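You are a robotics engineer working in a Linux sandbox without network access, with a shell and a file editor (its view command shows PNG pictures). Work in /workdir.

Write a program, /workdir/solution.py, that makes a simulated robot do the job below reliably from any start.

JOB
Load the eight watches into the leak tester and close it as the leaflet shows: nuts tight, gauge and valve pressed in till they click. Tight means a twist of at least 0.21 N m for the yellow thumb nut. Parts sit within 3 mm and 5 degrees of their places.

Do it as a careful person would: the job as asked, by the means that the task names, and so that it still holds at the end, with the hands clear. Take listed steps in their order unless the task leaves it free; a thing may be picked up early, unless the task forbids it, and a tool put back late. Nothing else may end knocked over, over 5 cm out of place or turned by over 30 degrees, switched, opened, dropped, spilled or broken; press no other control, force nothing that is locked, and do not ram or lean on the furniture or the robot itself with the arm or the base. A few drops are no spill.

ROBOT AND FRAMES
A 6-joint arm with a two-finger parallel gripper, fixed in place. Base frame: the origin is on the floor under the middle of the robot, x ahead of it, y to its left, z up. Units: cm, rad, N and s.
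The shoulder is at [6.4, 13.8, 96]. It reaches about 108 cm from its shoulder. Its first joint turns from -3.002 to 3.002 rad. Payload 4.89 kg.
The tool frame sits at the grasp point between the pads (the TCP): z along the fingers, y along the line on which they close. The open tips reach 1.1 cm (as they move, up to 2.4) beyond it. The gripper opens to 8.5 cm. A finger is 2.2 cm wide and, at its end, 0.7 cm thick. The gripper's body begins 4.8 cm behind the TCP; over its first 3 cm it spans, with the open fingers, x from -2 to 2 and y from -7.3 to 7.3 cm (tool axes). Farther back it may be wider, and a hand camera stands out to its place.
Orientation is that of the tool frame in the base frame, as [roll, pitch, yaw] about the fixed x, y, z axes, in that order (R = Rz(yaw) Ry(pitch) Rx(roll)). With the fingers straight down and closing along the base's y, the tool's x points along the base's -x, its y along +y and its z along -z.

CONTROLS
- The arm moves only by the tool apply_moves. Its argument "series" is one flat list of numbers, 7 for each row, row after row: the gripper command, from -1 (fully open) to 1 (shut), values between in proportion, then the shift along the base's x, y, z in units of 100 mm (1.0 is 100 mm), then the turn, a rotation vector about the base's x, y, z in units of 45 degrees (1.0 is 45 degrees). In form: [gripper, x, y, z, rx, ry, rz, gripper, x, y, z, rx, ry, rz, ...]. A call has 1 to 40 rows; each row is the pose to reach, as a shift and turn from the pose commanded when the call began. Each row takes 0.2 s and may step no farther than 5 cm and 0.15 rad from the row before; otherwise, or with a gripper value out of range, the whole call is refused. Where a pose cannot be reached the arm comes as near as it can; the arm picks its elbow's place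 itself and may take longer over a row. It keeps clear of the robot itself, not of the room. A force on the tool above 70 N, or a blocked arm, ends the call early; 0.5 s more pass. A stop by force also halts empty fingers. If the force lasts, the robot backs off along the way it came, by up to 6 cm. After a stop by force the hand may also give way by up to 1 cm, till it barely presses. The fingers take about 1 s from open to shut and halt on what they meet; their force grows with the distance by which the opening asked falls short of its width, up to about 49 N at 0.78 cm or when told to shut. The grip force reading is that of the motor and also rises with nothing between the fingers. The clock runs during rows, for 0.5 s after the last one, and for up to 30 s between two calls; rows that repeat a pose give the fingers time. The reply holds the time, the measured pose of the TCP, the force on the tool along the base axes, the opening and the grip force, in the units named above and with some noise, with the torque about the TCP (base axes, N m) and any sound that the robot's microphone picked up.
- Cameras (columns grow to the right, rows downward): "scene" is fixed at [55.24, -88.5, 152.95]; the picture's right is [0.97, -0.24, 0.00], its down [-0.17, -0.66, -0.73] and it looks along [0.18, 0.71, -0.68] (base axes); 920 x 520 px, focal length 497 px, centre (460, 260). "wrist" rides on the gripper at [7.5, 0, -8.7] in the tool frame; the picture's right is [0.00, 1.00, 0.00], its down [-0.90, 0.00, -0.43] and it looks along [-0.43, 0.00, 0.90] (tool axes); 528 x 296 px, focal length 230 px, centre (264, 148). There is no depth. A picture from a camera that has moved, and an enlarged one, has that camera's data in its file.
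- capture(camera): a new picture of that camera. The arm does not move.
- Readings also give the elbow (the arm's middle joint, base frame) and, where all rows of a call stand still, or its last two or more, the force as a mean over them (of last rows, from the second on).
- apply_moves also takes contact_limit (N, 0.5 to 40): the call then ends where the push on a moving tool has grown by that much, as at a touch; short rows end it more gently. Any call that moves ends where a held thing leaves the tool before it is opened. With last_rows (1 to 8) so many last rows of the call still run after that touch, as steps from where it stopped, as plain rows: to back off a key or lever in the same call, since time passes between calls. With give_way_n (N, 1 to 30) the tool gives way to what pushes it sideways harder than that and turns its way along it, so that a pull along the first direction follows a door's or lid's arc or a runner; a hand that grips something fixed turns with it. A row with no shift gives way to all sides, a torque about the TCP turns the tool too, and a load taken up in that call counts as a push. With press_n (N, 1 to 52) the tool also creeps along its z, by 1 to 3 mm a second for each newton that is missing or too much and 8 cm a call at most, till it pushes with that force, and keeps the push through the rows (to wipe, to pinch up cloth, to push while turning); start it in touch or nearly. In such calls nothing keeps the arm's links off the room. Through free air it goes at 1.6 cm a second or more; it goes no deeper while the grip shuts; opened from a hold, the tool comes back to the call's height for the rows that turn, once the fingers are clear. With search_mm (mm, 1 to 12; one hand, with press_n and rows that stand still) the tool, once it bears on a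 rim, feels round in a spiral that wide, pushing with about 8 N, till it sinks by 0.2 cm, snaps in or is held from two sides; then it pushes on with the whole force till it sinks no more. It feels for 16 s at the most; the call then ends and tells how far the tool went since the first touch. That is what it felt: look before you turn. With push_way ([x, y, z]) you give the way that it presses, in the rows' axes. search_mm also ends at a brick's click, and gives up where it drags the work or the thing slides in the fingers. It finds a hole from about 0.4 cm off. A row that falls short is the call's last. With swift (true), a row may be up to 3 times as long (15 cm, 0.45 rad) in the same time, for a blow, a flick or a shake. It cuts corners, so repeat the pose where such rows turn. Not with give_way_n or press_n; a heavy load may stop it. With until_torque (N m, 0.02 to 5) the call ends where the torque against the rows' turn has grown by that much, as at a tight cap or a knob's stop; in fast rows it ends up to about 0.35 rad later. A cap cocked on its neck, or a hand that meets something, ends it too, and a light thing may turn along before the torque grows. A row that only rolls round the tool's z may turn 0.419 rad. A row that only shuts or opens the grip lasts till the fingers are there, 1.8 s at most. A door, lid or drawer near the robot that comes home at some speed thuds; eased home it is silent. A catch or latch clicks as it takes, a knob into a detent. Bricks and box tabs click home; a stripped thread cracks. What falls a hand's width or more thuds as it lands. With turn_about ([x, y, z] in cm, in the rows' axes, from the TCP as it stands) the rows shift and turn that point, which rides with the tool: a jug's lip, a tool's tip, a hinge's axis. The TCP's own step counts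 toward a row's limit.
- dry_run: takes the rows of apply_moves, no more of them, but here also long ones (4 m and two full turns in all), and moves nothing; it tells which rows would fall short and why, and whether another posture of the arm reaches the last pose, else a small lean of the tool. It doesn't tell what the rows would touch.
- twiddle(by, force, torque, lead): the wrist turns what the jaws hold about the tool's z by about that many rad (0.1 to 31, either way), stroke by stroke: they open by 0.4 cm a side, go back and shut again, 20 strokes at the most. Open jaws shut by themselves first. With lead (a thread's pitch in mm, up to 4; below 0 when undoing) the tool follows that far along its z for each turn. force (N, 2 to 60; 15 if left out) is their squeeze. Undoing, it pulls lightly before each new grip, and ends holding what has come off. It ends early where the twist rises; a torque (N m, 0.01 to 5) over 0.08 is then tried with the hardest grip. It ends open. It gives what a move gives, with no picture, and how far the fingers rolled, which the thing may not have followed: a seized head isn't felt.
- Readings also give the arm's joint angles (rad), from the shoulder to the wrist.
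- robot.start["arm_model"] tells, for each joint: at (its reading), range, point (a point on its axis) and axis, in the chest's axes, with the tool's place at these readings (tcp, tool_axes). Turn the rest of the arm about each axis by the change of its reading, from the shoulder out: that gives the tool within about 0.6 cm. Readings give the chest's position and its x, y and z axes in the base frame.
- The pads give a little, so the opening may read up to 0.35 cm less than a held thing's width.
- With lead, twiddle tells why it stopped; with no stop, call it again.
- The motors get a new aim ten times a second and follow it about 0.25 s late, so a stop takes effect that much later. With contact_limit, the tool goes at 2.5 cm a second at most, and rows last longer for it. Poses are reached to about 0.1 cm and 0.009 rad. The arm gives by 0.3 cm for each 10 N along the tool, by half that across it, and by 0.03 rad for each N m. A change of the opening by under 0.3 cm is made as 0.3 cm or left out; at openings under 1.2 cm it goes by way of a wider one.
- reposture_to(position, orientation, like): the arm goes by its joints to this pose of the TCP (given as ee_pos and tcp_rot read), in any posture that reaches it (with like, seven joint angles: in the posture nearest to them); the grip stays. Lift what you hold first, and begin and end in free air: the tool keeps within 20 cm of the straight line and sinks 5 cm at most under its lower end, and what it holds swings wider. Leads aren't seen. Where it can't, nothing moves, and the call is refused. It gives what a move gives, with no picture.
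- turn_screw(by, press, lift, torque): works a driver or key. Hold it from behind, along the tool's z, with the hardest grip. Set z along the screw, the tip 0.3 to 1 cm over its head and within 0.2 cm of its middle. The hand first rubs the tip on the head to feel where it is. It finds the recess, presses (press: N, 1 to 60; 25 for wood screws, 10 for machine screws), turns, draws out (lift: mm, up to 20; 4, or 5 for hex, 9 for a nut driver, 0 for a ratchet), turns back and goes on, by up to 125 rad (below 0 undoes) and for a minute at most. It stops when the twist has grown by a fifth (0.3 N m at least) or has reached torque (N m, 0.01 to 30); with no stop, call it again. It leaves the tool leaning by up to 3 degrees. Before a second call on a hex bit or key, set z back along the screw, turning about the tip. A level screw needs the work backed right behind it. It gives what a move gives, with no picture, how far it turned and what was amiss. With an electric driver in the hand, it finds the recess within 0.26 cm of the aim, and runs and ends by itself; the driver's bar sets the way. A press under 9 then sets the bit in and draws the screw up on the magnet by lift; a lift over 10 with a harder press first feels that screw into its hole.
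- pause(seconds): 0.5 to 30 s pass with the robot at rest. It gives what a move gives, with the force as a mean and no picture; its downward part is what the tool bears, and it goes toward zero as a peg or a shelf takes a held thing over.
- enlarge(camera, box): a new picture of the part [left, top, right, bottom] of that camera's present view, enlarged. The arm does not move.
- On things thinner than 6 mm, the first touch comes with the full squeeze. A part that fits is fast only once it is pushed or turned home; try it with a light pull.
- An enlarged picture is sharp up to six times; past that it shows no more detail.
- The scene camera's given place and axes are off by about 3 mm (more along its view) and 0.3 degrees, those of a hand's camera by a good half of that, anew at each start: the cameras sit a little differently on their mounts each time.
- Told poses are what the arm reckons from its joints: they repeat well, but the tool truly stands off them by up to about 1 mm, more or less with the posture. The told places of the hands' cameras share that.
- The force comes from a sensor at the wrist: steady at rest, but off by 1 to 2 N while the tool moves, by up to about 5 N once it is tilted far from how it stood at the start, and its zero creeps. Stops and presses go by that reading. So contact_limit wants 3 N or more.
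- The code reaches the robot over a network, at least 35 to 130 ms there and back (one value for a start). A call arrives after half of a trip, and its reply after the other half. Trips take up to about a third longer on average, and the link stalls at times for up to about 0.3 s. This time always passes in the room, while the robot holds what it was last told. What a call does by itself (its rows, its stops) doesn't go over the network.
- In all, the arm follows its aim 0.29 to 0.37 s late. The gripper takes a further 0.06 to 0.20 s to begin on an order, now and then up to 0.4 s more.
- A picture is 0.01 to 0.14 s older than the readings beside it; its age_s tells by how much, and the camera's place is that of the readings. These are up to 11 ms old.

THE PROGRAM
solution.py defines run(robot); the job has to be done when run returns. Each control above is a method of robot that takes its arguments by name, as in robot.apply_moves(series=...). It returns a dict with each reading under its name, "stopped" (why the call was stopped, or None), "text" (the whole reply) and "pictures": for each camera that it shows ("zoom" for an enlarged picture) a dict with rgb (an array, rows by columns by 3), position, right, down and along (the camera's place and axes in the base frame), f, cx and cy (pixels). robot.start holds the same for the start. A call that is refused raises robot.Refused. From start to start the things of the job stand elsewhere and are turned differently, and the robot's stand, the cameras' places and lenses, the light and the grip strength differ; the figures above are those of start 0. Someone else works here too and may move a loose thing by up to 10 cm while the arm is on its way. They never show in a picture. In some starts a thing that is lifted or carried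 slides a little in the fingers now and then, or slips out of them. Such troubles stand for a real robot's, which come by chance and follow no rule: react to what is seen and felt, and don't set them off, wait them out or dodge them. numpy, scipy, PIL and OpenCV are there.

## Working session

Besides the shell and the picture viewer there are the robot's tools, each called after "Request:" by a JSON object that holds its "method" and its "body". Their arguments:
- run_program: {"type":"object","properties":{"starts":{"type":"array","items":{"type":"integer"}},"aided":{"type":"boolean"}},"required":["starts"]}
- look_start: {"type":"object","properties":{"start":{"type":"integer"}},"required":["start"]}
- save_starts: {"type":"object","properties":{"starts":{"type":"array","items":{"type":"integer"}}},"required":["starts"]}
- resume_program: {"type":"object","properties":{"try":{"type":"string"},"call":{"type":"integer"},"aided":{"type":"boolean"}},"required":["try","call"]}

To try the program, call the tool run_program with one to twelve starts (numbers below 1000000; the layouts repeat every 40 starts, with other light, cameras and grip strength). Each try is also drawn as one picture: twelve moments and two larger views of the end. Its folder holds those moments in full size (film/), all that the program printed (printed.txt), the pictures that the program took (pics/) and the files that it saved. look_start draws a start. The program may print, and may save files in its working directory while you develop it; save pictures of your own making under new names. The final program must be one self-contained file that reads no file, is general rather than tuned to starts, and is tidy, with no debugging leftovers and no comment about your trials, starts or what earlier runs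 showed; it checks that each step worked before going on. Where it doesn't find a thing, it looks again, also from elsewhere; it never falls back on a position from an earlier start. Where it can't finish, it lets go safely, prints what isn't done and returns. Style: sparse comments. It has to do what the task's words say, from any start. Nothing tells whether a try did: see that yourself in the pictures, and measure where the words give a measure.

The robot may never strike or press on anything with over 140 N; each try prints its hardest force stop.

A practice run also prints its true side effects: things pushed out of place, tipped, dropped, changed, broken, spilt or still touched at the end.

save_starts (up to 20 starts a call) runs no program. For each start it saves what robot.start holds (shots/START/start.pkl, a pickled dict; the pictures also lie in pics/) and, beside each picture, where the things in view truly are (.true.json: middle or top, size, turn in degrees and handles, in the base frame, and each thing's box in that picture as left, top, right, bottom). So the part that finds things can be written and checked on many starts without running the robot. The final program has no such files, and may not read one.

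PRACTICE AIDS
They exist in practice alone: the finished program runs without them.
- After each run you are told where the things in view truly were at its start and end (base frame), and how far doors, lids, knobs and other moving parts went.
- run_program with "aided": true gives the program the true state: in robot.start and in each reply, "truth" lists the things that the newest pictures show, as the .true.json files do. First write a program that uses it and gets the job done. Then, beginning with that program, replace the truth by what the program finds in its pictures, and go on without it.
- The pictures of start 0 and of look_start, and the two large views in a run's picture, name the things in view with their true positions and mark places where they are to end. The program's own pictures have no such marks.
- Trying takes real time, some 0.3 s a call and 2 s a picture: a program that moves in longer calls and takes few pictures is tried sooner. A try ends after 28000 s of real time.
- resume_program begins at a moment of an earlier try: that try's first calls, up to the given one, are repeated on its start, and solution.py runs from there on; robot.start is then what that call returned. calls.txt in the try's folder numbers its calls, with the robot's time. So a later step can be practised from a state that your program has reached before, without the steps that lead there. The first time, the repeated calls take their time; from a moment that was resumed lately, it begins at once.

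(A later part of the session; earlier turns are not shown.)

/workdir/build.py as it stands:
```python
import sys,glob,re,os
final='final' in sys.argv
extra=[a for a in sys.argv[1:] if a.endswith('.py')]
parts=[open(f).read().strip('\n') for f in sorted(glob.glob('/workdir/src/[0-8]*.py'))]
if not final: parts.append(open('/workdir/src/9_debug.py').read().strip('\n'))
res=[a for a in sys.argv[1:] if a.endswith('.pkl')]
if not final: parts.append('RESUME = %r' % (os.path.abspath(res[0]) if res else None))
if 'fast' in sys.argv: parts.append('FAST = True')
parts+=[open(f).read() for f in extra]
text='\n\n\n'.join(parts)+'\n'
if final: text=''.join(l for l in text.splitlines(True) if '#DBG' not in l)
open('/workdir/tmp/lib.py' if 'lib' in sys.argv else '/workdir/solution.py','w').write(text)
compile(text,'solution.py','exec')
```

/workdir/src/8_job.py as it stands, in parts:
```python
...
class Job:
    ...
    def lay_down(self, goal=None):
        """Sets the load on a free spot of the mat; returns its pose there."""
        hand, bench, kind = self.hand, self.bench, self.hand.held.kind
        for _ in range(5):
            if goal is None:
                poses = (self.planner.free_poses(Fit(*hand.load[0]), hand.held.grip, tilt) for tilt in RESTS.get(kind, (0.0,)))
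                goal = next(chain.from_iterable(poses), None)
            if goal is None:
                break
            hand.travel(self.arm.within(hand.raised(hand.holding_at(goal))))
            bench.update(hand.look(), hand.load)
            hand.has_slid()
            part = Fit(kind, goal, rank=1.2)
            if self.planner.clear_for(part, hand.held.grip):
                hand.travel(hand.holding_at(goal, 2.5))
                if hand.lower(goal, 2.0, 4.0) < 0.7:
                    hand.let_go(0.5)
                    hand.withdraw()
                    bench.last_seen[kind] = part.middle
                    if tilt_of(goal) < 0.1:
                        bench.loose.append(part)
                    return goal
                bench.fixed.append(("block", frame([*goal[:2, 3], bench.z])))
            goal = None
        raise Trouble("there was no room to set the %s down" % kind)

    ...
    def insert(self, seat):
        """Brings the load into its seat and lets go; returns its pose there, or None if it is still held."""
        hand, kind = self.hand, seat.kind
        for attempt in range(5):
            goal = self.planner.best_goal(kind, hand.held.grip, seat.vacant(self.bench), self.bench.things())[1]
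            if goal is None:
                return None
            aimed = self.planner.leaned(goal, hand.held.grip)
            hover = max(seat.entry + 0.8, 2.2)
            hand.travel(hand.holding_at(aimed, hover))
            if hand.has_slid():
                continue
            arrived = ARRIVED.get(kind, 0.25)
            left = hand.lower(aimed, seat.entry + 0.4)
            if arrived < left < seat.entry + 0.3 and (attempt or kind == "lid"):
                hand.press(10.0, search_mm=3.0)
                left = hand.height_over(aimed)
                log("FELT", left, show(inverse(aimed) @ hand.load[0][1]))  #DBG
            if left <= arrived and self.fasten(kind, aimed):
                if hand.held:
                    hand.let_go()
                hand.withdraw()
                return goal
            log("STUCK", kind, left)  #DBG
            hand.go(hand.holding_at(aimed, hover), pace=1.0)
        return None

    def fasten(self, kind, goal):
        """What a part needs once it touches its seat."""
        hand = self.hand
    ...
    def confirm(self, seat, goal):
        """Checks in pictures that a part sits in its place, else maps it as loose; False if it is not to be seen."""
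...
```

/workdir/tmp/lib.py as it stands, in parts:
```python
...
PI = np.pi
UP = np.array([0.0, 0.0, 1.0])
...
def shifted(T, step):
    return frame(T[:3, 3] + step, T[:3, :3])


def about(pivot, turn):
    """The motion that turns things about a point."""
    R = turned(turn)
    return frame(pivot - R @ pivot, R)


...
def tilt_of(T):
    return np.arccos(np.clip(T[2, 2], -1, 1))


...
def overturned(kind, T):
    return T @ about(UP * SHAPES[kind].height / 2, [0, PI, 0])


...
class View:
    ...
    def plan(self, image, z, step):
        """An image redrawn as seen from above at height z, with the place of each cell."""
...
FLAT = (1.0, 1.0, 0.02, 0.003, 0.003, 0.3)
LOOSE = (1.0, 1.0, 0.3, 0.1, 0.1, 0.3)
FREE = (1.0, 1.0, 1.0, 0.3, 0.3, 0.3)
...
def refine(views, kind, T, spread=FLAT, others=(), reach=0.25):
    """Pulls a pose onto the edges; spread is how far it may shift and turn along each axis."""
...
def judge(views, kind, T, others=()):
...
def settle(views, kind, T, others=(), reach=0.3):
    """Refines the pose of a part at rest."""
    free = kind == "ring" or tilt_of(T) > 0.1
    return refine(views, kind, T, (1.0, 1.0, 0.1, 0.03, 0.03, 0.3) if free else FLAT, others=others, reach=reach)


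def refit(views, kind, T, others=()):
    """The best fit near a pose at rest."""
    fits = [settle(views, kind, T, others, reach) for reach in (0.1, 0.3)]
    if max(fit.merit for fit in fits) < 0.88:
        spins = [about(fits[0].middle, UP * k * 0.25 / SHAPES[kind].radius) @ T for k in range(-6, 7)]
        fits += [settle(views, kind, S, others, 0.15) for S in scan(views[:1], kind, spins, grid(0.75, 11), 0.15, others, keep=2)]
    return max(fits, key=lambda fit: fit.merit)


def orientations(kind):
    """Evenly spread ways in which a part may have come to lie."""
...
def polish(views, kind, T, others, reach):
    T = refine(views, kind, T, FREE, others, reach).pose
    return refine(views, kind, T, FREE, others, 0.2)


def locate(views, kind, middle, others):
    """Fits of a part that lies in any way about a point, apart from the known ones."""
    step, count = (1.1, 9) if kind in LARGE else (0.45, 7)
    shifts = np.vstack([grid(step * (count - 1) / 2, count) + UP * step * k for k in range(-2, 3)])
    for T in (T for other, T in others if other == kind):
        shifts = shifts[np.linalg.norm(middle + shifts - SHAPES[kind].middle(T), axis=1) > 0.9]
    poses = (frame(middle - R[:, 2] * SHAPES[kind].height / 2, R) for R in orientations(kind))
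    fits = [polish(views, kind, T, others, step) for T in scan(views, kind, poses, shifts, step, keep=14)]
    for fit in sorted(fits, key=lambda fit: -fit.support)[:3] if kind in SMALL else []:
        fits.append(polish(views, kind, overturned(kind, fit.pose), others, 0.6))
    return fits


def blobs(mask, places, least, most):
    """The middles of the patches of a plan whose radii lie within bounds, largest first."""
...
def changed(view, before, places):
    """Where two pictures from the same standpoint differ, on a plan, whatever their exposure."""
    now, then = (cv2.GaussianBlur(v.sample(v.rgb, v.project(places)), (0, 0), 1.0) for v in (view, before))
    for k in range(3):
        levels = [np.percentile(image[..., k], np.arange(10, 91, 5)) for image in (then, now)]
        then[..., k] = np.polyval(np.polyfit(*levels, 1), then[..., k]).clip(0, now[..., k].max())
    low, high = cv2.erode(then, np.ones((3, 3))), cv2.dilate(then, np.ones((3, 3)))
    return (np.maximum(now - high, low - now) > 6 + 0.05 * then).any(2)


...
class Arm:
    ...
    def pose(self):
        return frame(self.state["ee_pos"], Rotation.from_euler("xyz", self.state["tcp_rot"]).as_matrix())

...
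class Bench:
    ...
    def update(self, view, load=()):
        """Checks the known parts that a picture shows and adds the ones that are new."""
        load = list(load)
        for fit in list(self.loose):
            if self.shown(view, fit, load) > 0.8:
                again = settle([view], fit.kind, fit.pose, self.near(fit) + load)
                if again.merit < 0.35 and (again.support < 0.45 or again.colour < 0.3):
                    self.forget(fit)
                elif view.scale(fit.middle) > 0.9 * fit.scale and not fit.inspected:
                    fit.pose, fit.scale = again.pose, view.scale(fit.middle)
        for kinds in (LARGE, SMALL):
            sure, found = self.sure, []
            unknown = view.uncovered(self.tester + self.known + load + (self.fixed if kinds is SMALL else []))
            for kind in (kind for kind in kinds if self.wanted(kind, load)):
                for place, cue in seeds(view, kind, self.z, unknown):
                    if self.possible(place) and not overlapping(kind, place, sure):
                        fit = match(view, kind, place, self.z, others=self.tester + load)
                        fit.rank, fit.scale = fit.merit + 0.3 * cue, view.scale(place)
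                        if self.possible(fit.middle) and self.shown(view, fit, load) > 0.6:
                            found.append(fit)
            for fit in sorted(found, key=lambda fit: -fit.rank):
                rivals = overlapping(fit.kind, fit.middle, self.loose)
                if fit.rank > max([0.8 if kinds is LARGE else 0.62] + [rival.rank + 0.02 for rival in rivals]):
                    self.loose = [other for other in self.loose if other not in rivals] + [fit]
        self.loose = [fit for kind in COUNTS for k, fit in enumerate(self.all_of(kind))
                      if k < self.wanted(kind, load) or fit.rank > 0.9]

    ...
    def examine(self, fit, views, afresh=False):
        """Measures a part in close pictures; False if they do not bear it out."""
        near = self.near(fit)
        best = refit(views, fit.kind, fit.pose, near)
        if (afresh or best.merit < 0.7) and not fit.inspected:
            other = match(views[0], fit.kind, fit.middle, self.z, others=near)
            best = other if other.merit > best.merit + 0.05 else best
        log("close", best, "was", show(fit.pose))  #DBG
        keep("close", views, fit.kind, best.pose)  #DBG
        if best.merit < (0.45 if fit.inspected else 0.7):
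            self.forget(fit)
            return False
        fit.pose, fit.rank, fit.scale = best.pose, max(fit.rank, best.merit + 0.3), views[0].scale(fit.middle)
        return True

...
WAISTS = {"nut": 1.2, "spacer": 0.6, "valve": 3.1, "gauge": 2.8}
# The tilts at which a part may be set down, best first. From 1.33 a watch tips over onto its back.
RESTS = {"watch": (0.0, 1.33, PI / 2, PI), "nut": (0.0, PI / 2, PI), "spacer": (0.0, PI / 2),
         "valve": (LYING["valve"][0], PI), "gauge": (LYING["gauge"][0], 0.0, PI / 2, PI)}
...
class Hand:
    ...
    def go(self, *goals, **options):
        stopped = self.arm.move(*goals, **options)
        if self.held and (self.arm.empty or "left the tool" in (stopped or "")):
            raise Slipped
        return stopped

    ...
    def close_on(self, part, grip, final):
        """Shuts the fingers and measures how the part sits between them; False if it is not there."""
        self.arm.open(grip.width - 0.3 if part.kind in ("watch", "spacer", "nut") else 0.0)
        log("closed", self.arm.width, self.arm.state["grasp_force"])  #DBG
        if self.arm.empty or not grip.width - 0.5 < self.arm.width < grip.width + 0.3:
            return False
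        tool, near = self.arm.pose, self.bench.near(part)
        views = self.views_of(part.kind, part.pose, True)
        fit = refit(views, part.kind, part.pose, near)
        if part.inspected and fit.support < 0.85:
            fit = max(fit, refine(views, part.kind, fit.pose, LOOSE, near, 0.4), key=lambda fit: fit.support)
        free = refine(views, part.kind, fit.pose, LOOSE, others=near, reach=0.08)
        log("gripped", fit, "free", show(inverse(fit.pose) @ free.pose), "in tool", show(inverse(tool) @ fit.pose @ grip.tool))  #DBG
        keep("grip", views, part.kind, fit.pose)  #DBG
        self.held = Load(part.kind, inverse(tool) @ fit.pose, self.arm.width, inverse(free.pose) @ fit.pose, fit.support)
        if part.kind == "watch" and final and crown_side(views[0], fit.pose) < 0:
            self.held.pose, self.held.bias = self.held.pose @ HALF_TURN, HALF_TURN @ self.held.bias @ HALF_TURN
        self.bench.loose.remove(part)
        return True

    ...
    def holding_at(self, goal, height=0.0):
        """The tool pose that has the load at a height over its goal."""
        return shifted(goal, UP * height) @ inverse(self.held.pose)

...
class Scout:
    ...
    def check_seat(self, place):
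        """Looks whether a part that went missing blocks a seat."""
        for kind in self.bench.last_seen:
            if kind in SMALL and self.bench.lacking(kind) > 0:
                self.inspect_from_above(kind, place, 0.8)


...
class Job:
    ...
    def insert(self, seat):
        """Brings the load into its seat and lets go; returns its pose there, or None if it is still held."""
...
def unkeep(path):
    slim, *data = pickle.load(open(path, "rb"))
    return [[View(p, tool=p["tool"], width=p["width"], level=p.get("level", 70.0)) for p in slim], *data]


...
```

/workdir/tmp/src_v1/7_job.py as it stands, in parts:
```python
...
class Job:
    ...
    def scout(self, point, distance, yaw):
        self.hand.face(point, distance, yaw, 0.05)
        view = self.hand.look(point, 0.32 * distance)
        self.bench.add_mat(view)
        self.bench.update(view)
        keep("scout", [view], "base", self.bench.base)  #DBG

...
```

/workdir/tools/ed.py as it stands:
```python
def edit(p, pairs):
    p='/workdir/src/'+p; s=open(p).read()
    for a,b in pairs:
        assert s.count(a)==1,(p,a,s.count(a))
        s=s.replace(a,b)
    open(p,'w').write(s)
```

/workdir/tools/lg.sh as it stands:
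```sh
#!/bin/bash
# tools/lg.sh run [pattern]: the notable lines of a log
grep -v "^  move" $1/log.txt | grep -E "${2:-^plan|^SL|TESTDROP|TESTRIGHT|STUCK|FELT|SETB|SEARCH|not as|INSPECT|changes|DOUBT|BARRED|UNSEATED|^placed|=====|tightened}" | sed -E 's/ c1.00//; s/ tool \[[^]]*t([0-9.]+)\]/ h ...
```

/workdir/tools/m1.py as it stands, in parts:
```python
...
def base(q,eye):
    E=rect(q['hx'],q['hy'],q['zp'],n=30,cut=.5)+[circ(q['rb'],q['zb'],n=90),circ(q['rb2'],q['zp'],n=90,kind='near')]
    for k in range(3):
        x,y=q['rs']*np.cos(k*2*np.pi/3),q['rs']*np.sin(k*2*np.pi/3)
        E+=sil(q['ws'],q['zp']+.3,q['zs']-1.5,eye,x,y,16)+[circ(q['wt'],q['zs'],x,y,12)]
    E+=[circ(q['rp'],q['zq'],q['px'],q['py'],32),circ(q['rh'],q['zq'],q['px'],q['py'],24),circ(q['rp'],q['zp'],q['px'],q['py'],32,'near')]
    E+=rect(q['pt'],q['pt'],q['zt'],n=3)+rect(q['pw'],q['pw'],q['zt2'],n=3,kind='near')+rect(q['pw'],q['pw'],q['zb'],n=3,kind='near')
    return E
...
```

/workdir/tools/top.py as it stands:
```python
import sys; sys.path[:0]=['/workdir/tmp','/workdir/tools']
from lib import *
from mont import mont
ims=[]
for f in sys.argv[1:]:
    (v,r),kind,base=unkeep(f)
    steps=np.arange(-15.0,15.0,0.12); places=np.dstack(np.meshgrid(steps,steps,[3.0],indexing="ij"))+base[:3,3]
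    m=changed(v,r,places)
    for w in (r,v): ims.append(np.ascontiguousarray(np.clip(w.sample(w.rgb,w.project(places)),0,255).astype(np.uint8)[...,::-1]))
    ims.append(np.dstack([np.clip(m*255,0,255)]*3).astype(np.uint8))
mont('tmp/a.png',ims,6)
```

View /workdir/tmp/a.png

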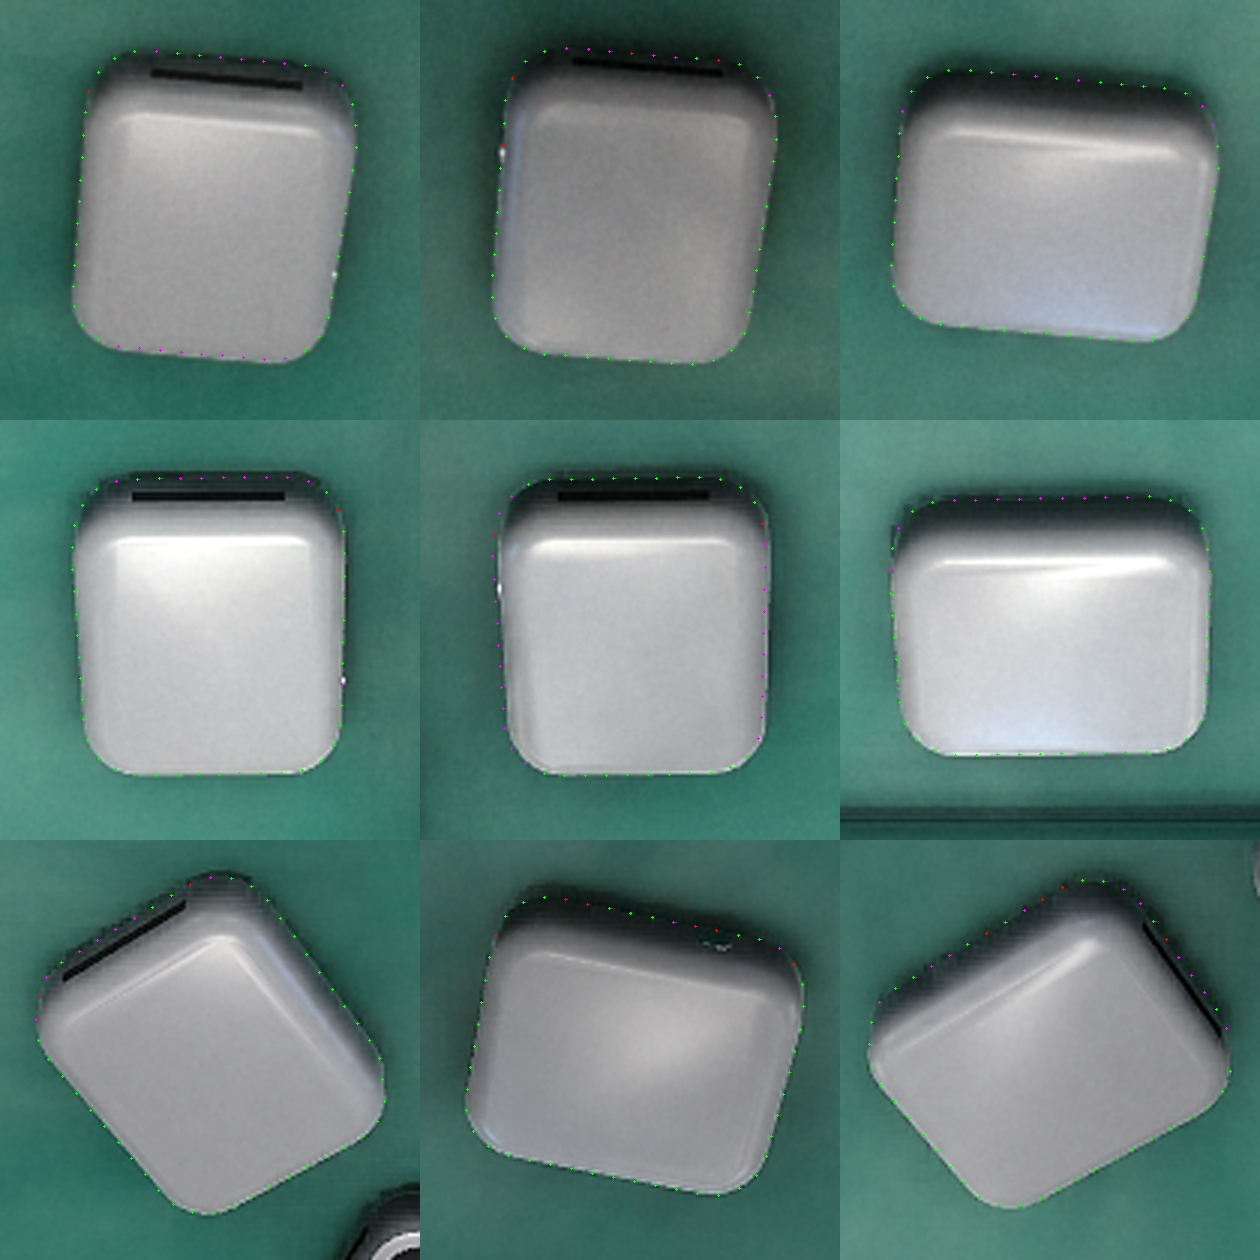

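```bash
cd /workdir && cat > tmp/e.py <<'E'
import sys; sys.path.insert(0,'/workdir/tools')
from ed import edit
edit('2_vision.py',[('''        fits.append(polish(views, kind, overturned(kind, fit.pose), others, 0.6))
''','''        fits.append(polish(views, kind, overturned(kind, fit.pose), others, 0.6))
        level = about(fit.middle, np.cross(fit.pose[:3, 2], UP) * np.sign(fit.pose[2, 2])) @ fit.pose
        for T, reach in product((level, shifted(level, -UP * 0.3)), (0.2, 0.4)):
            fits.append(polish(views, kind, refine(views, kind, T, LEVEL, others, reach).pose, others, 0.15))
'''),
('''LOOSE = (1.0''','''LEVEL = (1.0, 1.0, 0.5, 0.003, 0.003, 0.3)
LOOSE = (1.0'''),
('''        then[..., k] = np.polyval(np.polyfit(*levels, 1), then[..., k]).clip(0, now[..., k].max())
''','''        then[..., k] = np.polyval(np.polyfit(*levels, 1), then[..., k])
    ceiling = np.minimum(then.max((0, 1)), now.max((0, 1)))
    now, then = np.minimum(now, ceiling), np.minimum(then, ceiling)
'''),
('''np.arange(10, 91, 5)''','''np.arange(10, 81, 5)'''),
('''def refit(views, kind, T, others=()):
    """The best fit near a pose at rest."""
    fits = [settle(views, kind, T, others, reach) for reach in (0.1, 0.3)]
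    if max(fit.merit for fit in fits) < 0.88:
''','''def refit(views, kind, T, others=(), measured=False):
    """The best fit near a pose at rest; one that was measured from several sides is changed only for a much better one."""
    fits = [settle(views, kind, T, others, reach) for reach in (0.1, 0.3)]
    if measured and fits[0].support > 0.6:
        return fits[0]
    if max(fit.merit for fit in fits) < 0.88:
'''),
('''    return max(fits, key=lambda fit: fit.merit)


def orientations''','''    return max(fits, key=lambda fit: fit.support if measured else fit.merit)


def orientations'''),
])
edit('4_bench.py',[('''                if again.merit < 0.35 and (again.support < 0.45 or again.colour < 0.3):''','''                if again.support < 0.3 if fit.inspected else again.merit < 0.35 and (again.support < 0.45 or again.colour < 0.3):'''),
('''        best = refit(views, fit.kind, fit.pose, near)''','''        best = refit(views, fit.kind, fit.pose, near, fit.inspected)'''),
('''        if best.merit < (0.45 if fit.inspected else 0.7):''','''        if best.support < 0.45 if fit.inspected else best.merit < 0.7:''')])
edit('6_hand.py',[('''        fit = refit(views, part.kind, part.pose, near)
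        if part.inspected and fit.support < 0.85:
            fit = max(fit, refine(views, part.kind, fit.pose, LOOSE, near, 0.4), key=lambda fit: fit.support)
''','''        fit = refit(views, part.kind, part.pose, near, part.inspected)
        if part.inspected and tilt_of(part.pose) < 1.0:
            fit = max(fit, *(refine(views, part.kind, fit.pose, LOOSE, near, r) for r in (0.15, 0.4)), key=lambda fit: fit.support)
''')])
edit('5_plan.py',[('''From 1.33 a watch tips over onto its back.''','''From 1.1 a watch tips over onto its back.'''),('''(0.0, 1.33, PI / 2, PI)''','''(0.0, 0.5, 1.1, PI / 2, PI)''')])
E
python3 tmp/e.py; python3 build.py lib; cat > tmp/t3.py <<'E'
import sys,glob,time; sys.path[:0]=['/workdir/tmp','/workdir/tools']
from lib import *
for f in sys.argv[1:]:
    views,kind,T,mids,others=unkeep(f); t=time.time(); fits=[]
    for m in mids:
        if not any(x.merit>0.8 for x in fits): fits+=locate(views,kind,m,others)
    print(f,'was',judge(views,kind,T,others),'\n     ',max(fits,key=lambda x:x.evidence),round(time.time()-t,1))
E
python3 tmp/t3.py runs/018_start8/k044_inspect_watch.pkl runs/018_start11/k049_inspect_watch.pkl runs/017_start0/k033_inspect_watch.pkl runs/018_start11/k080_ins*; python3 tools/top.py $(ls runs/018_start11/k*_top_* | sed -n '2p;$p') runs/017_start8/k021_top_watch.pkl; sed -n 388,400p runs/018_start11/log.txt | cut -c1-150; tools/lg.sh runs/018_start11 | tail -8
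```

```text
runs/018_start8/k044_inspect_watch.pkl was watch[75.88 -31.91 75.36 y-96.4 t163.3] s0.67 c1.00 n144 
      watch[75.85 -32.09 75.08 y-96.2 t177.5] s0.83 c1.00 n144 5.1
runs/018_start11/k049_inspect_watch.pkl was watch[68.30 -37.78 75.25 y90.3 t169.9] s0.57 c1.00 n144 
      watch[68.44 -37.77 75.06 y90.8 t177.7] s0.74 c1.00 n144 5.2
runs/017_start0/k033_inspect_watch.pkl was watch[79.79 -23.05 75.13 y123.6 t178.5] s0.82 c1.00 n144 
      watch[79.79 -23.05 75.13 y123.7 t178.4] s0.83 c1.00 n144 4.9
runs/018_start11/k080_inspect_watch.pkl was watch[71.50 -23.43 77.64 y-90.5 t178.5] s0.58 c0.10 n71 
      watch[71.52 -23.45 77.36 y-89.9 t180.0] s0.00 c0.00 n0 4.5
lowered [-0.02 0.00 0.06 y0.0 t0.2] [0.1, -0.5, 0.6]
  move 3 {} [ 68.05 -52.    76.45] [68.04, -52.01, 76.45] [0.2, -0.7, 0.2] 5.07 None 
  move 6 {} [ 68.05 -52.    89.73] [68.05, -51.99, 89.69] [-0.2, -0.8, -0.8] 5.07 None 
  move 33 {} [ 67.65 -38.48  94.01] [67.7, -38.48, 94.0] [-0.5, -1.5, 0.1] 5.07 None 
  move 27 {} [ 67.36 -28.24  97.27] [67.36, -28.2, 97.23] [-0.2, -1.6, -0.2] 5.07 None 
  move 18 {} [ 73.04 -22.5   97.27] [73.08, -22.52, 97.26] [-0.6, -0.7, -0.5] 5.07 None 
  move 14 {} [ 76.84 -18.67  97.27] [76.82, -18.63, 97.26] [-0.1, -0.4, -0.1] 5.07 None 
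  move 17 {} [ 67.31 -18.72  97.27] [67.34, -18.74, 97.29] [-0.6, -1.6, -0.9] 5.07 None 
INSPECT [ 72.1 -23.5  78. ] 1 watch[71.50 -23.43 77.64 y-90.5 t178.5] s0.59 c0.10 n71 TRUTH [([76.0, -27.3, 77.8], -90.0, 0)]
  move 18 {} [ 67.36 -28.24  97.27] [67.36, -28.25, 97.27] [-0.4, -1.2, 0.0] 5.07 None 
  move 18 {} [ 73.04 -22.5   97.27] [73.03, -22.52, 97.31] [-0.3, -0.7, -0.2] 5.07 None 
  move 14 {} [ 76.84 -18.67  97.27] [76.82, -18.64, 97.29] [-0.2, 0.5, -0.7] 5.07 None 
  move 17 {} [ 67.31 -18.72  97.27] [67.33, -18.73, 97.21] [-0.4, -2.1, -0.8] 5.07 None 
TESTDROP watch
SLIPPED watch [70.04 -39.44 88.06 y99.0 t26.6] 862.2 5.48 0.0 heard: thud
SEARCH watch 2
changes [[75.1, -14.5, 77.0], [67.8, -16.3, 77.0]]
INSPECT [ 75.  -14.4  76.5] 2 watch[74.11 -14.37 76.13 y-89.4 t177.7] s0.32 n111 TRUTH [([76.0, -19.5, 77.8], 90.0, 0)]
INSPECT [ 67.7 -16.2  76.5] 6 watch[70.31 -17.86 83.83 y-78.2 t144.2] s0.43 c0.72 n95 TRUTH [([76.0, -19.5, 77.8], 90.0, 0)]
plan watch[68.22 -40.48 73.98 y86.5 t0.0] s0.88 n100 final hand180.0 cost 0.90 0.8 to0.1
placed watch[72.02 -23.41 77.23 y179.7 t2.7] s0.93 n100 [0.08 -0.05 0.01 y-0.2 t2.8]
```

```bash
cd /workdir && cat > tmp/e.py <<'E'
import sys; sys.path.insert(0,'/workdir/tools')
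from ed import edit
edit('8_job.py',[('''                if goal is None:
                    self.lay_down()
                    self.scout.check_seat(plan.goal[:3, 3])
                elif not self.confirm(seat, goal):
''','''                if goal is not None and not self.confirm(seat, goal):
'''),
('''            hand.go(hand.holding_at(aimed, hover), pace=1.0)
        return None
''','''            hand.go(hand.holding_at(aimed, hover), pace=1.0)
        self.lay_down()
        self.scout.check_seat(goal[:3, 3])
        return None
'''),
('''returns its pose there, or None if it is still held."""''','''returns its pose there, or None if it did not go in."""''')])
E
python3 tmp/e.py
cat > tmp/cfg.py <<'E'
SEED, OVER, TUMBLE = 1, 0.6, 0.7
CHANCE = {}
_steps = Job.steps


def test_steps(self):
    if self.bench and min(np.linalg.norm(self.bench.base[:2, 3] - p) for p in ((81.1, -13.5), (76, -23.4))) < 0.5:
        CHANCE.update(watch=0.8)
        return _steps(self)[:3]
    CHANCE.update(ring=0.7, disc=0.5, spacer=0.8, barrel=0.0, lid=0.0, nut=0.7, valve=0.9, gauge=0.9)
    return _steps(self)


Job.steps = test_steps
E
python3 build.py fast tmp/drop.py tmp/cfg.py
```

```text
(no output)
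```

Request:
{"method": "run_program", "body": {"starts": [8,11,0,3,5,6], "aided": true}}

```text
start 8: the program ran to its end; ended at 608 s after 284 calls; force stops 0; side effects: none; picture: runs/019_start8/film.png
truly, at the start (base frame, cm): red sealing ring middle [89.5, 31.3, 75.5], turned -6.0 degrees; clear pressure barrel middle [89.4, 7.1, 77.5], turned 55.0 degrees; blue pressure lid middle [86.6, -40.9, 75.7], turned 69.0 degrees; carousel disc middle [68.5, 32.5, 74.8], turned -100.0 degrees; orange spacer middle [62.8, -9.9, 74.6], turned 170.0 degrees; sealed grey watch middle [62.0, -35.0, 74.5], turned -67.0 degrees; sealed grey watch middle [65.8, -43.3, 74.5], turned -27.0 degrees; sealed grey watch middle [59.6, -43.6, 74.5], turned -171.0 degrees; sealed grey watch middle [61.1, -51.6, 74.5], turned -87.0 degrees; carousel disc middle [66.3, 11.3, 74.8], turned -58.0 degrees; orange spacer middle [63.7, -5.2, 74.6], turned 66.0 degrees; sealed grey watch middle [69.2, -34.3, 74.5], turned -93.0 degrees; sealed grey watch middle [66.8, -55.3, 74.5], turned -11.0 degrees; sealed grey watch middle [86.9, -60.1, 74.5], turned 37.0 degrees; sealed grey watch middle [69.3, -49.3, 74.5], turned -97.0 degrees; yellow thumb nut middle [61.2, -57.6, 74.9], turned 6.0 degrees
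truly, at the end (base frame, cm): red sealing ring middle [81.0, -13.4, 75.8], turned -37.0 degrees; clear pressure barrel middle [89.4, 7.1, 77.5], turned 55.0 degrees; blue pressure lid middle [86.6, -40.9, 75.7], turned 69.0 degrees; carousel disc middle [81.0, -13.5, 77.6], turned -90.0 degrees; orange spacer middle [62.8, -9.9, 74.6], turned 170.0 degrees; sealed grey watch middle [62.0, -35.0, 74.5], turned -67.0 degrees; sealed grey watch middle [81.0, -17.4, 77.8], turned -90.0 degrees; sealed grey watch middle [81.0, -9.6, 77.8], turned 90.0 degrees; sealed grey watch middle [61.1, -51.6, 74.5], turned -87.0 degrees; carousel disc middle [66.3, 11.3, 74.8], turned -58.0 degrees; orange spacer middle [63.7, -5.2, 74.6], turned 66.0 degrees; sealed grey watch middle [85.0, -13.4, 77.8], turned 0.0 degrees; sealed grey watch middle [66.8, -55.3, 74.5], turned -11.0 degrees; sealed grey watch middle [86.9, -60.1, 74.5], turned 37.0 degrees; sealed grey watch middle [77.1, -13.5, 77.8], turned 180.0 degrees; yellow thumb nut middle [61.2, -57.6, 74.9], turned 6.0 degrees

start 11: the program ran to its end; ended at 1380 s after 640 calls; force stops 0; side effects: none; picture: runs/019_start11/film.png
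truly, at the start (base frame, cm): red sealing ring middle [77.1, 21.9, 75.5], turned 1.0 degrees; clear pressure barrel middle [87.3, -2.1, 77.5], turned 14.0 degrees; blue pressure lid middle [85.5, -50.2, 75.7], turned 163.0 degrees; carousel disc middle [59.7, 25.7, 74.8], turned 2.0 degrees; orange spacer middle [59.6, -19.0, 74.6], turned 104.0 degrees; sealed grey watch middle [54.5, -40.1, 74.5], turned -62.0 degrees; sealed grey watch middle [59.1, -47.4, 74.5], turned -99.0 degrees; sealed grey watch middle [58.1, -56.4, 74.5], turned 26.0 degrees; sealed grey watch middle [56.9, -78.7, 74.5], turned 70.0 degrees; carousel disc middle [65.3, -1.6, 74.8], turned -112.0 degrees; orange spacer middle [54.4, -17.9, 74.6], turned -34.0 degrees; sealed grey watch middle [63.8, -38.9, 74.5], turned 35.0 degrees; sealed grey watch middle [67.6, -46.2, 74.5], turned -135.0 degrees; sealed grey watch middle [69.3, -52.3, 74.5], turned -80.0 degrees; sealed grey watch middle [75.6, -65.9, 74.5], turned -127.0 degrees; yellow thumb nut middle [66.6, -60.9, 74.9], turned 172.0 degrees
truly, at the end (base frame, cm): red sealing ring middle [76.0, -23.4, 75.8], turned -32.0 degrees; clear pressure barrel middle [87.3, -2.1, 77.5], turned 14.0 degrees; blue pressure lid middle [85.5, -50.2, 75.7], turned 163.0 degrees; carousel disc middle [76.0, -23.5, 77.6], turned 0.0 degrees; orange spacer middle [59.6, -19.0, 74.6], turned 104.0 degrees; sealed grey watch middle [59.1, -47.4, 74.5], turned -99.0 degrees; sealed grey watch middle [56.9, -78.7, 74.5], turned 70.0 degrees; orange spacer middle [54.4, -17.9, 74.6], turned -34.0 degrees; sealed grey watch middle [70.0, -50.0, 74.5], turned -81.0 degrees; sealed grey watch middle [76.0, -19.5, 77.8], turned 90.0 degrees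; sealed grey watch middle [66.1, -42.0, 74.5], turned -131.0 degrees; sealed grey watch middle [69.4, -32.8, 76.1], turned 45.0 degrees; yellow thumb nut middle [66.6, -60.9, 74.9], turned 172.0 degrees; yellow thumb nut middle [69.3, -66.9, 74.9], turned -99.0 degrees; yellow thumb nut middle [60.9, -67.9, 74.9], turned 80.0 degrees; pressure gauge middle [57.1, -49.6, 75.8], turned -4.0 degrees
Stopped: the watch could not be fitted. Not done: lower watches.

start 0: the program ran to its end; ended at 702 s after 368 calls; force stops 0; side effects: none; picture: runs/019_start0/film.png
truly, at the start (base frame, cm): red sealing ring middle [96.0, 37.1, 75.5], turned -9.0 degrees; clear pressure barrel middle [94.7, 15.5, 77.5], turned 153.0 degrees; blue pressure lid middle [91.9, -37.6, 75.7], turned 172.0 degrees; carousel disc middle [73.4, 44.2, 74.8], turned -125.0 degrees; orange spacer middle [73.2, 15.7, 74.6], turned 2.0 degrees; sealed grey watch middle [84.3, -19.6, 74.5], turned 155.0 degrees; sealed grey watch middle [67.6, -18.9, 74.5], turned -157.0 degrees; sealed grey watch middle [66.9, -36.7, 74.5], turned -93.0 degrees; sealed grey watch middle [75.1, -26.3, 74.5], turned -25.0 degrees; carousel disc middle [72.8, 25.7, 74.8], turned 83.0 degrees; orange spacer middle [65.4, 14.0, 74.6], turned 60.0 degrees; sealed grey watch middle [75.5, -17.9, 74.5], turned -101.0 degrees; sealed grey watch middle [68.4, -46.1, 74.5], turned 172.0 degrees; sealed grey watch middle [68.1, -52.6, 74.5], turned 162.0 degrees; sealed grey watch middle [76.5, -40.8, 74.5], turned -72.0 degrees; yellow thumb nut middle [86.5, -58.1, 74.9], turned 74.0 degrees
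truly, at the end (base frame, cm): red sealing ring middle [86.1, -3.4, 75.8], turned 33.0 degrees; clear pressure barrel middle [76.0, 28.1, 77.5], turned 144.0 degrees; blue pressure lid middle [91.9, -37.6, 75.7], turned 172.0 degrees; carousel disc middle [86.0, -3.4, 80.4], turned 180.0 degrees; orange spacer middle [84.0, 9.4, 74.7], turned 99.0 degrees; sealed grey watch middle [86.1, -7.4, 80.5], turned -90.0 degrees; sealed grey watch middle [82.2, -3.5, 77.7], turned 180.0 degrees; sealed grey watch middle [89.9, -3.5, 80.5], turned 0.0 degrees; sealed grey watch middle [86.1, -7.4, 77.7], turned -90.0 degrees; carousel disc middle [86.0, -3.5, 77.6], turned 90.0 degrees; sealed grey watch middle [86.0, 0.3, 77.8], turned 91.0 degrees; sealed grey watch middle [86.0, 0.5, 80.5], turned 91.0 degrees; sealed grey watch middle [82.2, -3.5, 80.5], turned 180.0 degrees; yellow thumb nut middle [86.5, -58.1, 74.9], turned 74.0 degrees; yellow thumb nut middle [75.5, -34.1, 74.9], turned -120.0 degrees; yellow thumb nut middle [89.8, -20.6, 74.9], turned 175.0 degrees
Stopped: no spacer could be found or reached. Not done: upper spacer, barrel, lid, nuts, valve, gauge.

start 3: the program ran to its end; ended at 362 s after 189 calls; force stops 0; side effects: none; picture: runs/019_start3/film.png
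truly, at the start (base frame, cm): red sealing ring middle [80.1, 22.8, 75.5], turned -15.0 degrees; clear pressure barrel middle [82.8, -0.1, 77.5], turned -67.0 degrees; blue pressure lid middle [76.7, -45.1, 75.7], turned 117.0 degrees; carousel disc middle [61.0, 28.6, 74.8], turned 91.0 degrees; orange spacer middle [49.6, -15.5, 74.6], turned -10.0 degrees; sealed grey watch middle [53.6, -35.4, 74.5], turned -23.0 degrees; sealed grey watch middle [57.6, -62.1, 74.5], turned 119.0 degrees; sealed grey watch middle [76.9, -69.9, 74.5], turned -2.0 degrees; sealed grey watch middle [51.3, -68.9, 74.5], turned 48.0 degrees; carousel disc middle [54.9, 7.3, 74.8], turned -105.0 degrees; orange spacer middle [56.5, -16.2, 74.6], turned -71.0 degrees; sealed grey watch middle [49.0, -48.1, 74.5], turned 157.0 degrees; sealed grey watch middle [49.2, -6.9, 74.5], turned -16.0 degrees; sealed grey watch middle [60.2, -42.5, 74.5], turned -170.0 degrees; sealed grey watch middle [59.7, -52.0, 74.5], turned -117.0 degrees; yellow thumb nut middle [50.1, -63.1, 74.9], turned 178.0 degrees
truly, at the end (base frame, cm): red sealing ring middle [70.9, -18.5, 75.8], turned -34.0 degrees; clear pressure barrel middle [82.8, -0.1, 77.5], turned -67.0 degrees; blue pressure lid middle [76.7, -45.1, 75.7], turned 117.0 degrees; carousel disc middle [71.0, -18.5, 77.6], turned 90.0 degrees; orange spacer middle [65.4, -24.8, 76.5], turned -97.0 degrees; sealed grey watch middle [53.6, -35.4, 74.5], turned -23.0 degrees; sealed grey watch middle [67.1, -18.5, 77.8], turned -180.0 degrees; sealed grey watch middle [76.9, -69.9, 74.5], turned -2.0 degrees; sealed grey watch middle [74.9, -18.4, 77.7], turned 0.0 degrees; carousel disc middle [54.9, 7.3, 74.8], turned -105.0 degrees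; orange spacer middle [56.5, -16.2, 74.6], turned -71.0 degrees; sealed grey watch middle [71.0, -14.5, 77.8], turned 91.0 degrees; sealed grey watch middle [71.0, -22.3, 77.7], turned -90.0 degrees; sealed grey watch middle [60.2, -42.5, 74.5], turned -170.0 degrees; sealed grey watch middle [59.7, -52.0, 74.5], turned -117.0 degrees; yellow thumb nut middle [50.1, -63.1, 74.9], turned 178.0 degrees
Stopped: no spacer could be found or reached. Not done: lower spacer, upper disc, upper watches, upper spacer, barrel, lid, nuts, valve, gauge.

start 5: the program ran to its end; ended at 461 s after 240 calls; force stops 0; side effects: none; picture: runs/019_start5/film.png
truly, at the start (base frame, cm): red sealing ring middle [87.1, 31.7, 75.5], turned 7.0 degrees; clear pressure barrel middle [91.3, 7.6, 77.5], turned 112.0 degrees; blue pressure lid middle [90.4, -36.6, 75.7], turned -14.0 degrees; carousel disc middle [67.4, 25.0, 74.8], turned -108.0 degrees; orange spacer middle [62.5, 10.4, 74.6], turned -21.0 degrees; sealed grey watch middle [63.3, -28.1, 74.5], turned -81.0 degrees; sealed grey watch middle [63.4, -35.4, 74.5], turned -113.0 degrees; sealed grey watch middle [62.4, -43.8, 74.5], turned -115.0 degrees; sealed grey watch middle [63.5, -53.1, 74.5], turned -80.0 degrees; carousel disc middle [73.1, 7.9, 74.8], turned 88.0 degrees; orange spacer middle [60.4, 5.7, 74.6], turned 175.0 degrees; sealed grey watch middle [71.5, -35.2, 74.5], turned 71.0 degrees; sealed grey watch middle [62.7, -9.6, 74.5], turned -37.0 degrees; sealed grey watch middle [70.1, -42.1, 74.5], turned -68.0 degrees; sealed grey watch middle [71.6, -53.3, 74.5], turned -61.0 degrees; yellow thumb nut middle [89.0, -53.6, 74.9], turned 52.0 degrees
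truly, at the end (base frame, cm): red sealing ring middle [81.0, -13.4, 75.8], turned -24.0 degrees; clear pressure barrel middle [91.3, 7.6, 77.5], turned 112.0 degrees; blue pressure lid middle [90.4, -36.6, 75.7], turned -14.0 degrees; carousel disc middle [67.4, 25.0, 74.8], turned -108.0 degrees; orange spacer middle [62.5, 10.4, 74.6], turned -21.0 degrees; sealed grey watch middle [63.3, -28.1, 74.5], turned -81.0 degrees; sealed grey watch middle [81.1, -17.4, 77.8], turned -89.0 degrees; sealed grey watch middle [62.4, -43.8, 74.5], turned -115.0 degrees; sealed grey watch middle [77.1, -13.6, 77.8], turned -180.0 degrees; carousel disc middle [81.1, -13.5, 77.6], turned 90.0 degrees; orange spacer middle [60.4, 5.7, 74.6], turned 175.0 degrees; sealed grey watch middle [74.2, -27.9, 74.5], turned 76.0 degrees; sealed grey watch middle [64.1, -10.0, 74.5], turned -48.0 degrees; sealed grey watch middle [84.9, -13.5, 77.8], turned 0.0 degrees; sealed grey watch middle [81.0, -9.6, 77.8], turned 90.0 degrees; yellow thumb nut middle [89.0, -53.6, 74.9], turned 52.0 degrees

start 6: the program ran to its end; ended at 2298 s after 1124 calls; force stops 0; side effects: none; picture: runs/019_start6/film.png
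truly, at the start (base frame, cm): red sealing ring middle [86.9, 24.5, 75.5], turned 1.0 degrees; clear pressure barrel middle [81.0, 1.7, 77.5], turned 2.0 degrees; blue pressure lid middle [85.6, -48.7, 75.7], turned 92.0 degrees; carousel disc middle [65.5, 24.5, 74.8], turned -176.0 degrees; orange spacer middle [61.1, -7.7, 74.6], turned 6.0 degrees; sealed grey watch middle [53.4, -34.3, 74.5], turned 88.0 degrees; sealed grey watch middle [55.6, -44.1, 74.5], turned -109.0 degrees; sealed grey watch middle [58.4, -68.0, 74.5], turned -86.0 degrees; sealed grey watch middle [74.3, -63.0, 74.5], turned 74.0 degrees; carousel disc middle [61.6, 4.9, 74.8], turned 69.0 degrees; orange spacer middle [58.6, -12.9, 74.6], turned -41.0 degrees; sealed grey watch middle [70.2, -33.7, 74.5], turned -106.0 degrees; sealed grey watch middle [63.4, -40.1, 74.5], turned -88.0 degrees; sealed grey watch middle [58.4, -62.0, 74.5], turned -173.0 degrees; sealed grey watch middle [70.3, -53.4, 74.5], turned -65.0 degrees; yellow thumb nut middle [65.6, -65.0, 74.9], turned -104.0 degrees
truly, at the end (base frame, cm): red sealing ring middle [76.0, -18.4, 75.8], turned -34.0 degrees; clear pressure barrel middle [76.0, -18.4, 79.6], turned -12.0 degrees; blue pressure lid middle [75.2, -19.9, 84.3], turned 150.0 degrees; carousel disc middle [76.0, -18.4, 77.6], turned 180.0 degrees; sealed grey watch middle [76.0, -14.5, 80.5], turned 90.0 degrees; sealed grey watch middle [76.0, -22.4, 77.7], turned -90.0 degrees; sealed grey watch middle [76.1, -14.6, 77.7], turned 90.0 degrees; sealed grey watch middle [76.0, -22.3, 80.5], turned -90.0 degrees; carousel disc middle [76.0, -18.4, 80.4], turned 0.0 degrees; sealed grey watch middle [72.1, -18.4, 80.5], turned 179.0 degrees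; sealed grey watch middle [72.1, -18.4, 77.7], turned 180.0 degrees; yellow thumb nut middle [85.2, -18.5, 85.6], turned -77.0 degrees; yellow thumb nut middle [71.4, -10.5, 85.6], turned 83.0 degrees; yellow thumb nut middle [78.0, -46.0, 75.4], turned -87.0 degrees; pressure gauge middle [59.6, -33.8, 75.8], turned -171.0 degrees; red relief valve middle [67.2, -59.3, 74.9], turned 177.0 degrees
Stopped: the nut could not be fitted. Not done: nuts, valve, gauge.
```

```bash
cd /workdir && P='^plan|TESTDROP|TESTRIGHT|STUCK|FELT|SETB|not as|INSPECT|changes|DOUBT|BARRED|UNSEATED|=====' ; echo "## 11"; tools/lg.sh runs/019_start11 "$P" | tail -n +5 | cut -c1-140 | head -42;  for s in 0 3; do echo "#### $s"; tools/lg.sh runs/019_start$s "$P" | awk '/TESTDROP/{n=5} n>0{print; n--}' | cut -c1-150 | head -30; done
```

```text
## 11
===== lower watches call 71 time 127.3 cpu 11
plan watch[69.34 -52.17 73.98 y100.8 t0.1] s0.94 n100 final hand179.9 cost 0.47 0.8 to0.1
TESTDROP watch
changes []
INSPECT [ 89.4 -37.   74.9] 1 watch[89.75 -36.65 75.64 y-135.6 t90.0] s0.85 n248 TRUTH [([89.5, -37.2, 75.6], 69.0, 90)]
TESTRIGHT watch[89.75 -36.65 75.64 y-135.6 t90.0] s0.85 n248 True
plan watch[89.75 -36.65 75.64 y-135.6 t90.0] s0.85 n248 RELAY hand180.0 cost 1.57 0.8 to28.6
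changes []
plan watch[67.65 -46.26 73.95 y44.6 t0.1] s0.95 n100 final hand179.9 cost 0.48 0.8 to0.1
plan watch[63.79 -38.91 73.98 y34.2 t0.0] s0.83 n100 final hand180.0 cost 0.50 0.8 to0.1
TESTDROP watch
changes [[71.9, -36.4, 77.0], [64.3, -36.5, 77.0]]
INSPECT [ 71.7 -37.2  74.7] 7 watch[71.71 -37.65 74.05 y99.3 t1.1] s0.76 c0.99 n300 TRUTH [([71.7, -37.7, 74.5], -81.0, 0)]
plan watch[54.54 -40.13 73.96 y118.6 t0.0] s0.78 c0.82 n100 final hand180.0 cost 0.49 0.8 to0.1
plan watch[73.82 -44.22 73.97 y38.7 t0.1] s0.78 n100 final hand179.9 cost 0.66 0.8 to0.1
TESTDROP watch
changes []
plan watch[58.09 -56.36 73.98 y26.0 t0.0] s0.89 n100 final hand180.0 cost 1.08 0.8 to0.1
plan watch[75.71 -65.92 73.97 y53.4 t0.1] s0.95 n100 RELAY hand162.9 cost 1.10 0.8 to0.0
plan watch[72.00 -54.00 73.98 y53.4 t0.0] s0.00 c0.00 n0 final hand180.0 cost 0.70 0.8 to0.1
TESTDROP watch
changes [[69.5, -32.6, 77.0]]
INSPECT [ 69.4 -32.7  76.5] 6 watch[69.41 -32.84 76.66 y-134.8 t179.8] s0.96 n123 TRUTH [([69.4, -32.8, 76.1], 45.0, 180)]
plan watch[73.95 -39.95 73.99 y26.0 t0.0] s0.67 n100 RELAY hand180.0 cost 0.94 0.8 to0.0
not as planned watch[73.95 -39.95 73.99 y26.0 t0.0] s0.67 n100 False
plan watch[71.71 -37.65 73.98 y99.3 t0.0] s0.76 c0.99 n300 RELAY hand171.4 cost 1.94 0.25 to0.0
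plan watch[74.40 -40.64 73.98 y18.1 t0.0] s0.59 c0.63 n100 RELAY hand180.0 cost 0.51 0.8 to0.0
DOUBT watch[74.40 -40.64 73.98 y18.1 t0.0] s0.59 c0.63 n100
INSPECT [ 74.4 -40.6  74.5] 1 watch[74.34 -40.72 75.06 y-161.3 t178.4] s0.85 n144 TRUTH [([74.4, -40.7, 74.5], -161.0, 180)]
TESTRIGHT watch[74.34 -40.72 75.06 y-161.3 t178.4] s0.85 n144 True
plan watch[74.34 -40.72 75.06 y-161.3 t178.4] s0.85 n144 RELAY hand145.6 cost 1.45 0.8 to90.0
changes []
INSPECT [ 72.5 -41.9  74.7] 1 watch[72.37 -41.56 75.62 y97.4 t88.9] s0.58 c0.73 n248 TRUTH [([72.0, -42.0, 75.6], -131.0, 90)]
INSPECT [85.7  3.  74.9] 4 watch[82.45 3.92 78.70 y47.9 t91.9] s0.23 c0.86 n196 TRUTH [([76.0, -19.5, 77.8], 90.0, 0)]
INSPECT [69.2 21.8 74.9] 1 watch[70.54 20.91 75.34 y1.6 t178.3] s0.38 n144 TRUTH [([76.0, -19.5, 77.8], 90.0, 0)]
INSPECT [66.8 39.2 74.8] 1 watch[68.48 40.68 74.68 y-89.2 t178.4] s0.19 c0.53 n144 TRUTH [([76.0, -19.5, 77.8], 90.0, 0)]
changes []
INSPECT [ 72.2 -41.3  74.8] 1 watch[71.67 -42.39 75.63 y-141.6 t91.5] s0.69 c0.60 n196 TRUTH [([72.0, -42.0, 75.6], -131.0, 90)]
INSPECT [ 85.8 -53.5  76. ] 1 watch[87.30 -55.56 75.64 y-91.6 t118.8] s0.34 c0.00 n91 TRUTH [([70.0, -50.0, 74.5], -81.0, 0)]
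INSPECT [92.4 -6.8 81.9] 1 watch[92.08 -5.78 81.13 y43.1 t96.2] s0.30 n196 TRUTH [([76.0, -19.5, 77.8], 90.0, 0)]
INSPECT [69.3 21.7 74.8] 1 watch[70.72 21.58 75.04 y0.9 t177.9] s0.47 n144 TRUTH [([76.0, -19.5, 77.8], 90.0, 0)]
INSPECT [85.  24.1 74.8] 1 watch[83.67 22.80 74.71 y1.5 t177.2] s0.43 n144 TRUTH [([76.0, -19.5, 77.8], 90.0, 0)]
#### 0
TESTDROP ring
changes [[85.7, -4.9, 77.0], [97.8, -16.1, 77.0], [97.9, -10.8, 77.0]]
INSPECT [86.5 -1.7 77.3] 3 ring[86.10 -3.55 75.61 y0.0 t0.2] s0.88 c0.99 n365 TRUTH [([86.1, -3.4, 75.8], 33.0, 0)]
===== lower disc call 58 time 118.4 cpu 12
plan disc[72.83 25.63 74.04 y82.6 t0.0] s0.99 n200 final hand180.0 cost 0.42 0.8 to0.0
TESTDROP spacer
changes [[76.7, -1.2, 77.0]]
INSPECT [76.6 -1.1 76.5] 1 spacer[76.47 -0.98 75.64 y0.0 t0.1] s0.99 c0.93 n265 TRUTH [([77.0, 4.6, 88.2], 54.0, 18)]
plan spacer[76.47 -0.98 75.64 y0.0 t0.1] s0.99 c0.93 n265 final hand179.9 cost 0.65 0.8 to0.0
===== upper disc call 196 time 373.1 cpu 27
TESTDROP spacer
changes [[84.2, 8.4, 77.0]]
INSPECT [84.1  9.  74.9] 1 spacer[83.95 9.30 75.39 y179.5 t173.8] s0.97 c0.82 n266 TRUTH [([84.0, 9.4, 74.7], 99.0, 174)]
plan barrel[94.75 15.33 74.03 y0.0 t0.0] s0.81 n253 RELAY hand180.0 cost 0.20 0.8 to0.0
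plan barrel[84.00 22.00 74.03 y0.0 t0.0] s0.00 c0.00 n0 RELAY hand180.0 cost 0.20 0.8 to0.0
#### 3
TESTDROP ring
changes [[68.3, -13.8, 77.0], [68.5, -27.5, 77.0]]
INSPECT [ 71.5 -16.6  77.2] 3 ring[68.21 -13.72 76.45 y-0.1 t6.1] s0.95 n548 TRUTH [([68.2, -13.6, 76.7], -31.0, 6)]
plan ring[68.21 -13.72 76.45 y-0.1 t6.1] s0.95 n548 final hand173.9 cost 0.90 0.8 to0.0
===== lower disc call 73 time 142.8 cpu 13
TESTDROP spacer
changes [[65.8, -25.2, 77.0]]
INSPECT [ 65.8 -25.2  76.9] 2 spacer[65.50 -24.77 75.96 y-3.1 t17.0] s0.98 n264 TRUTH [([65.4, -24.8, 76.5], -97.0, 16)]
```

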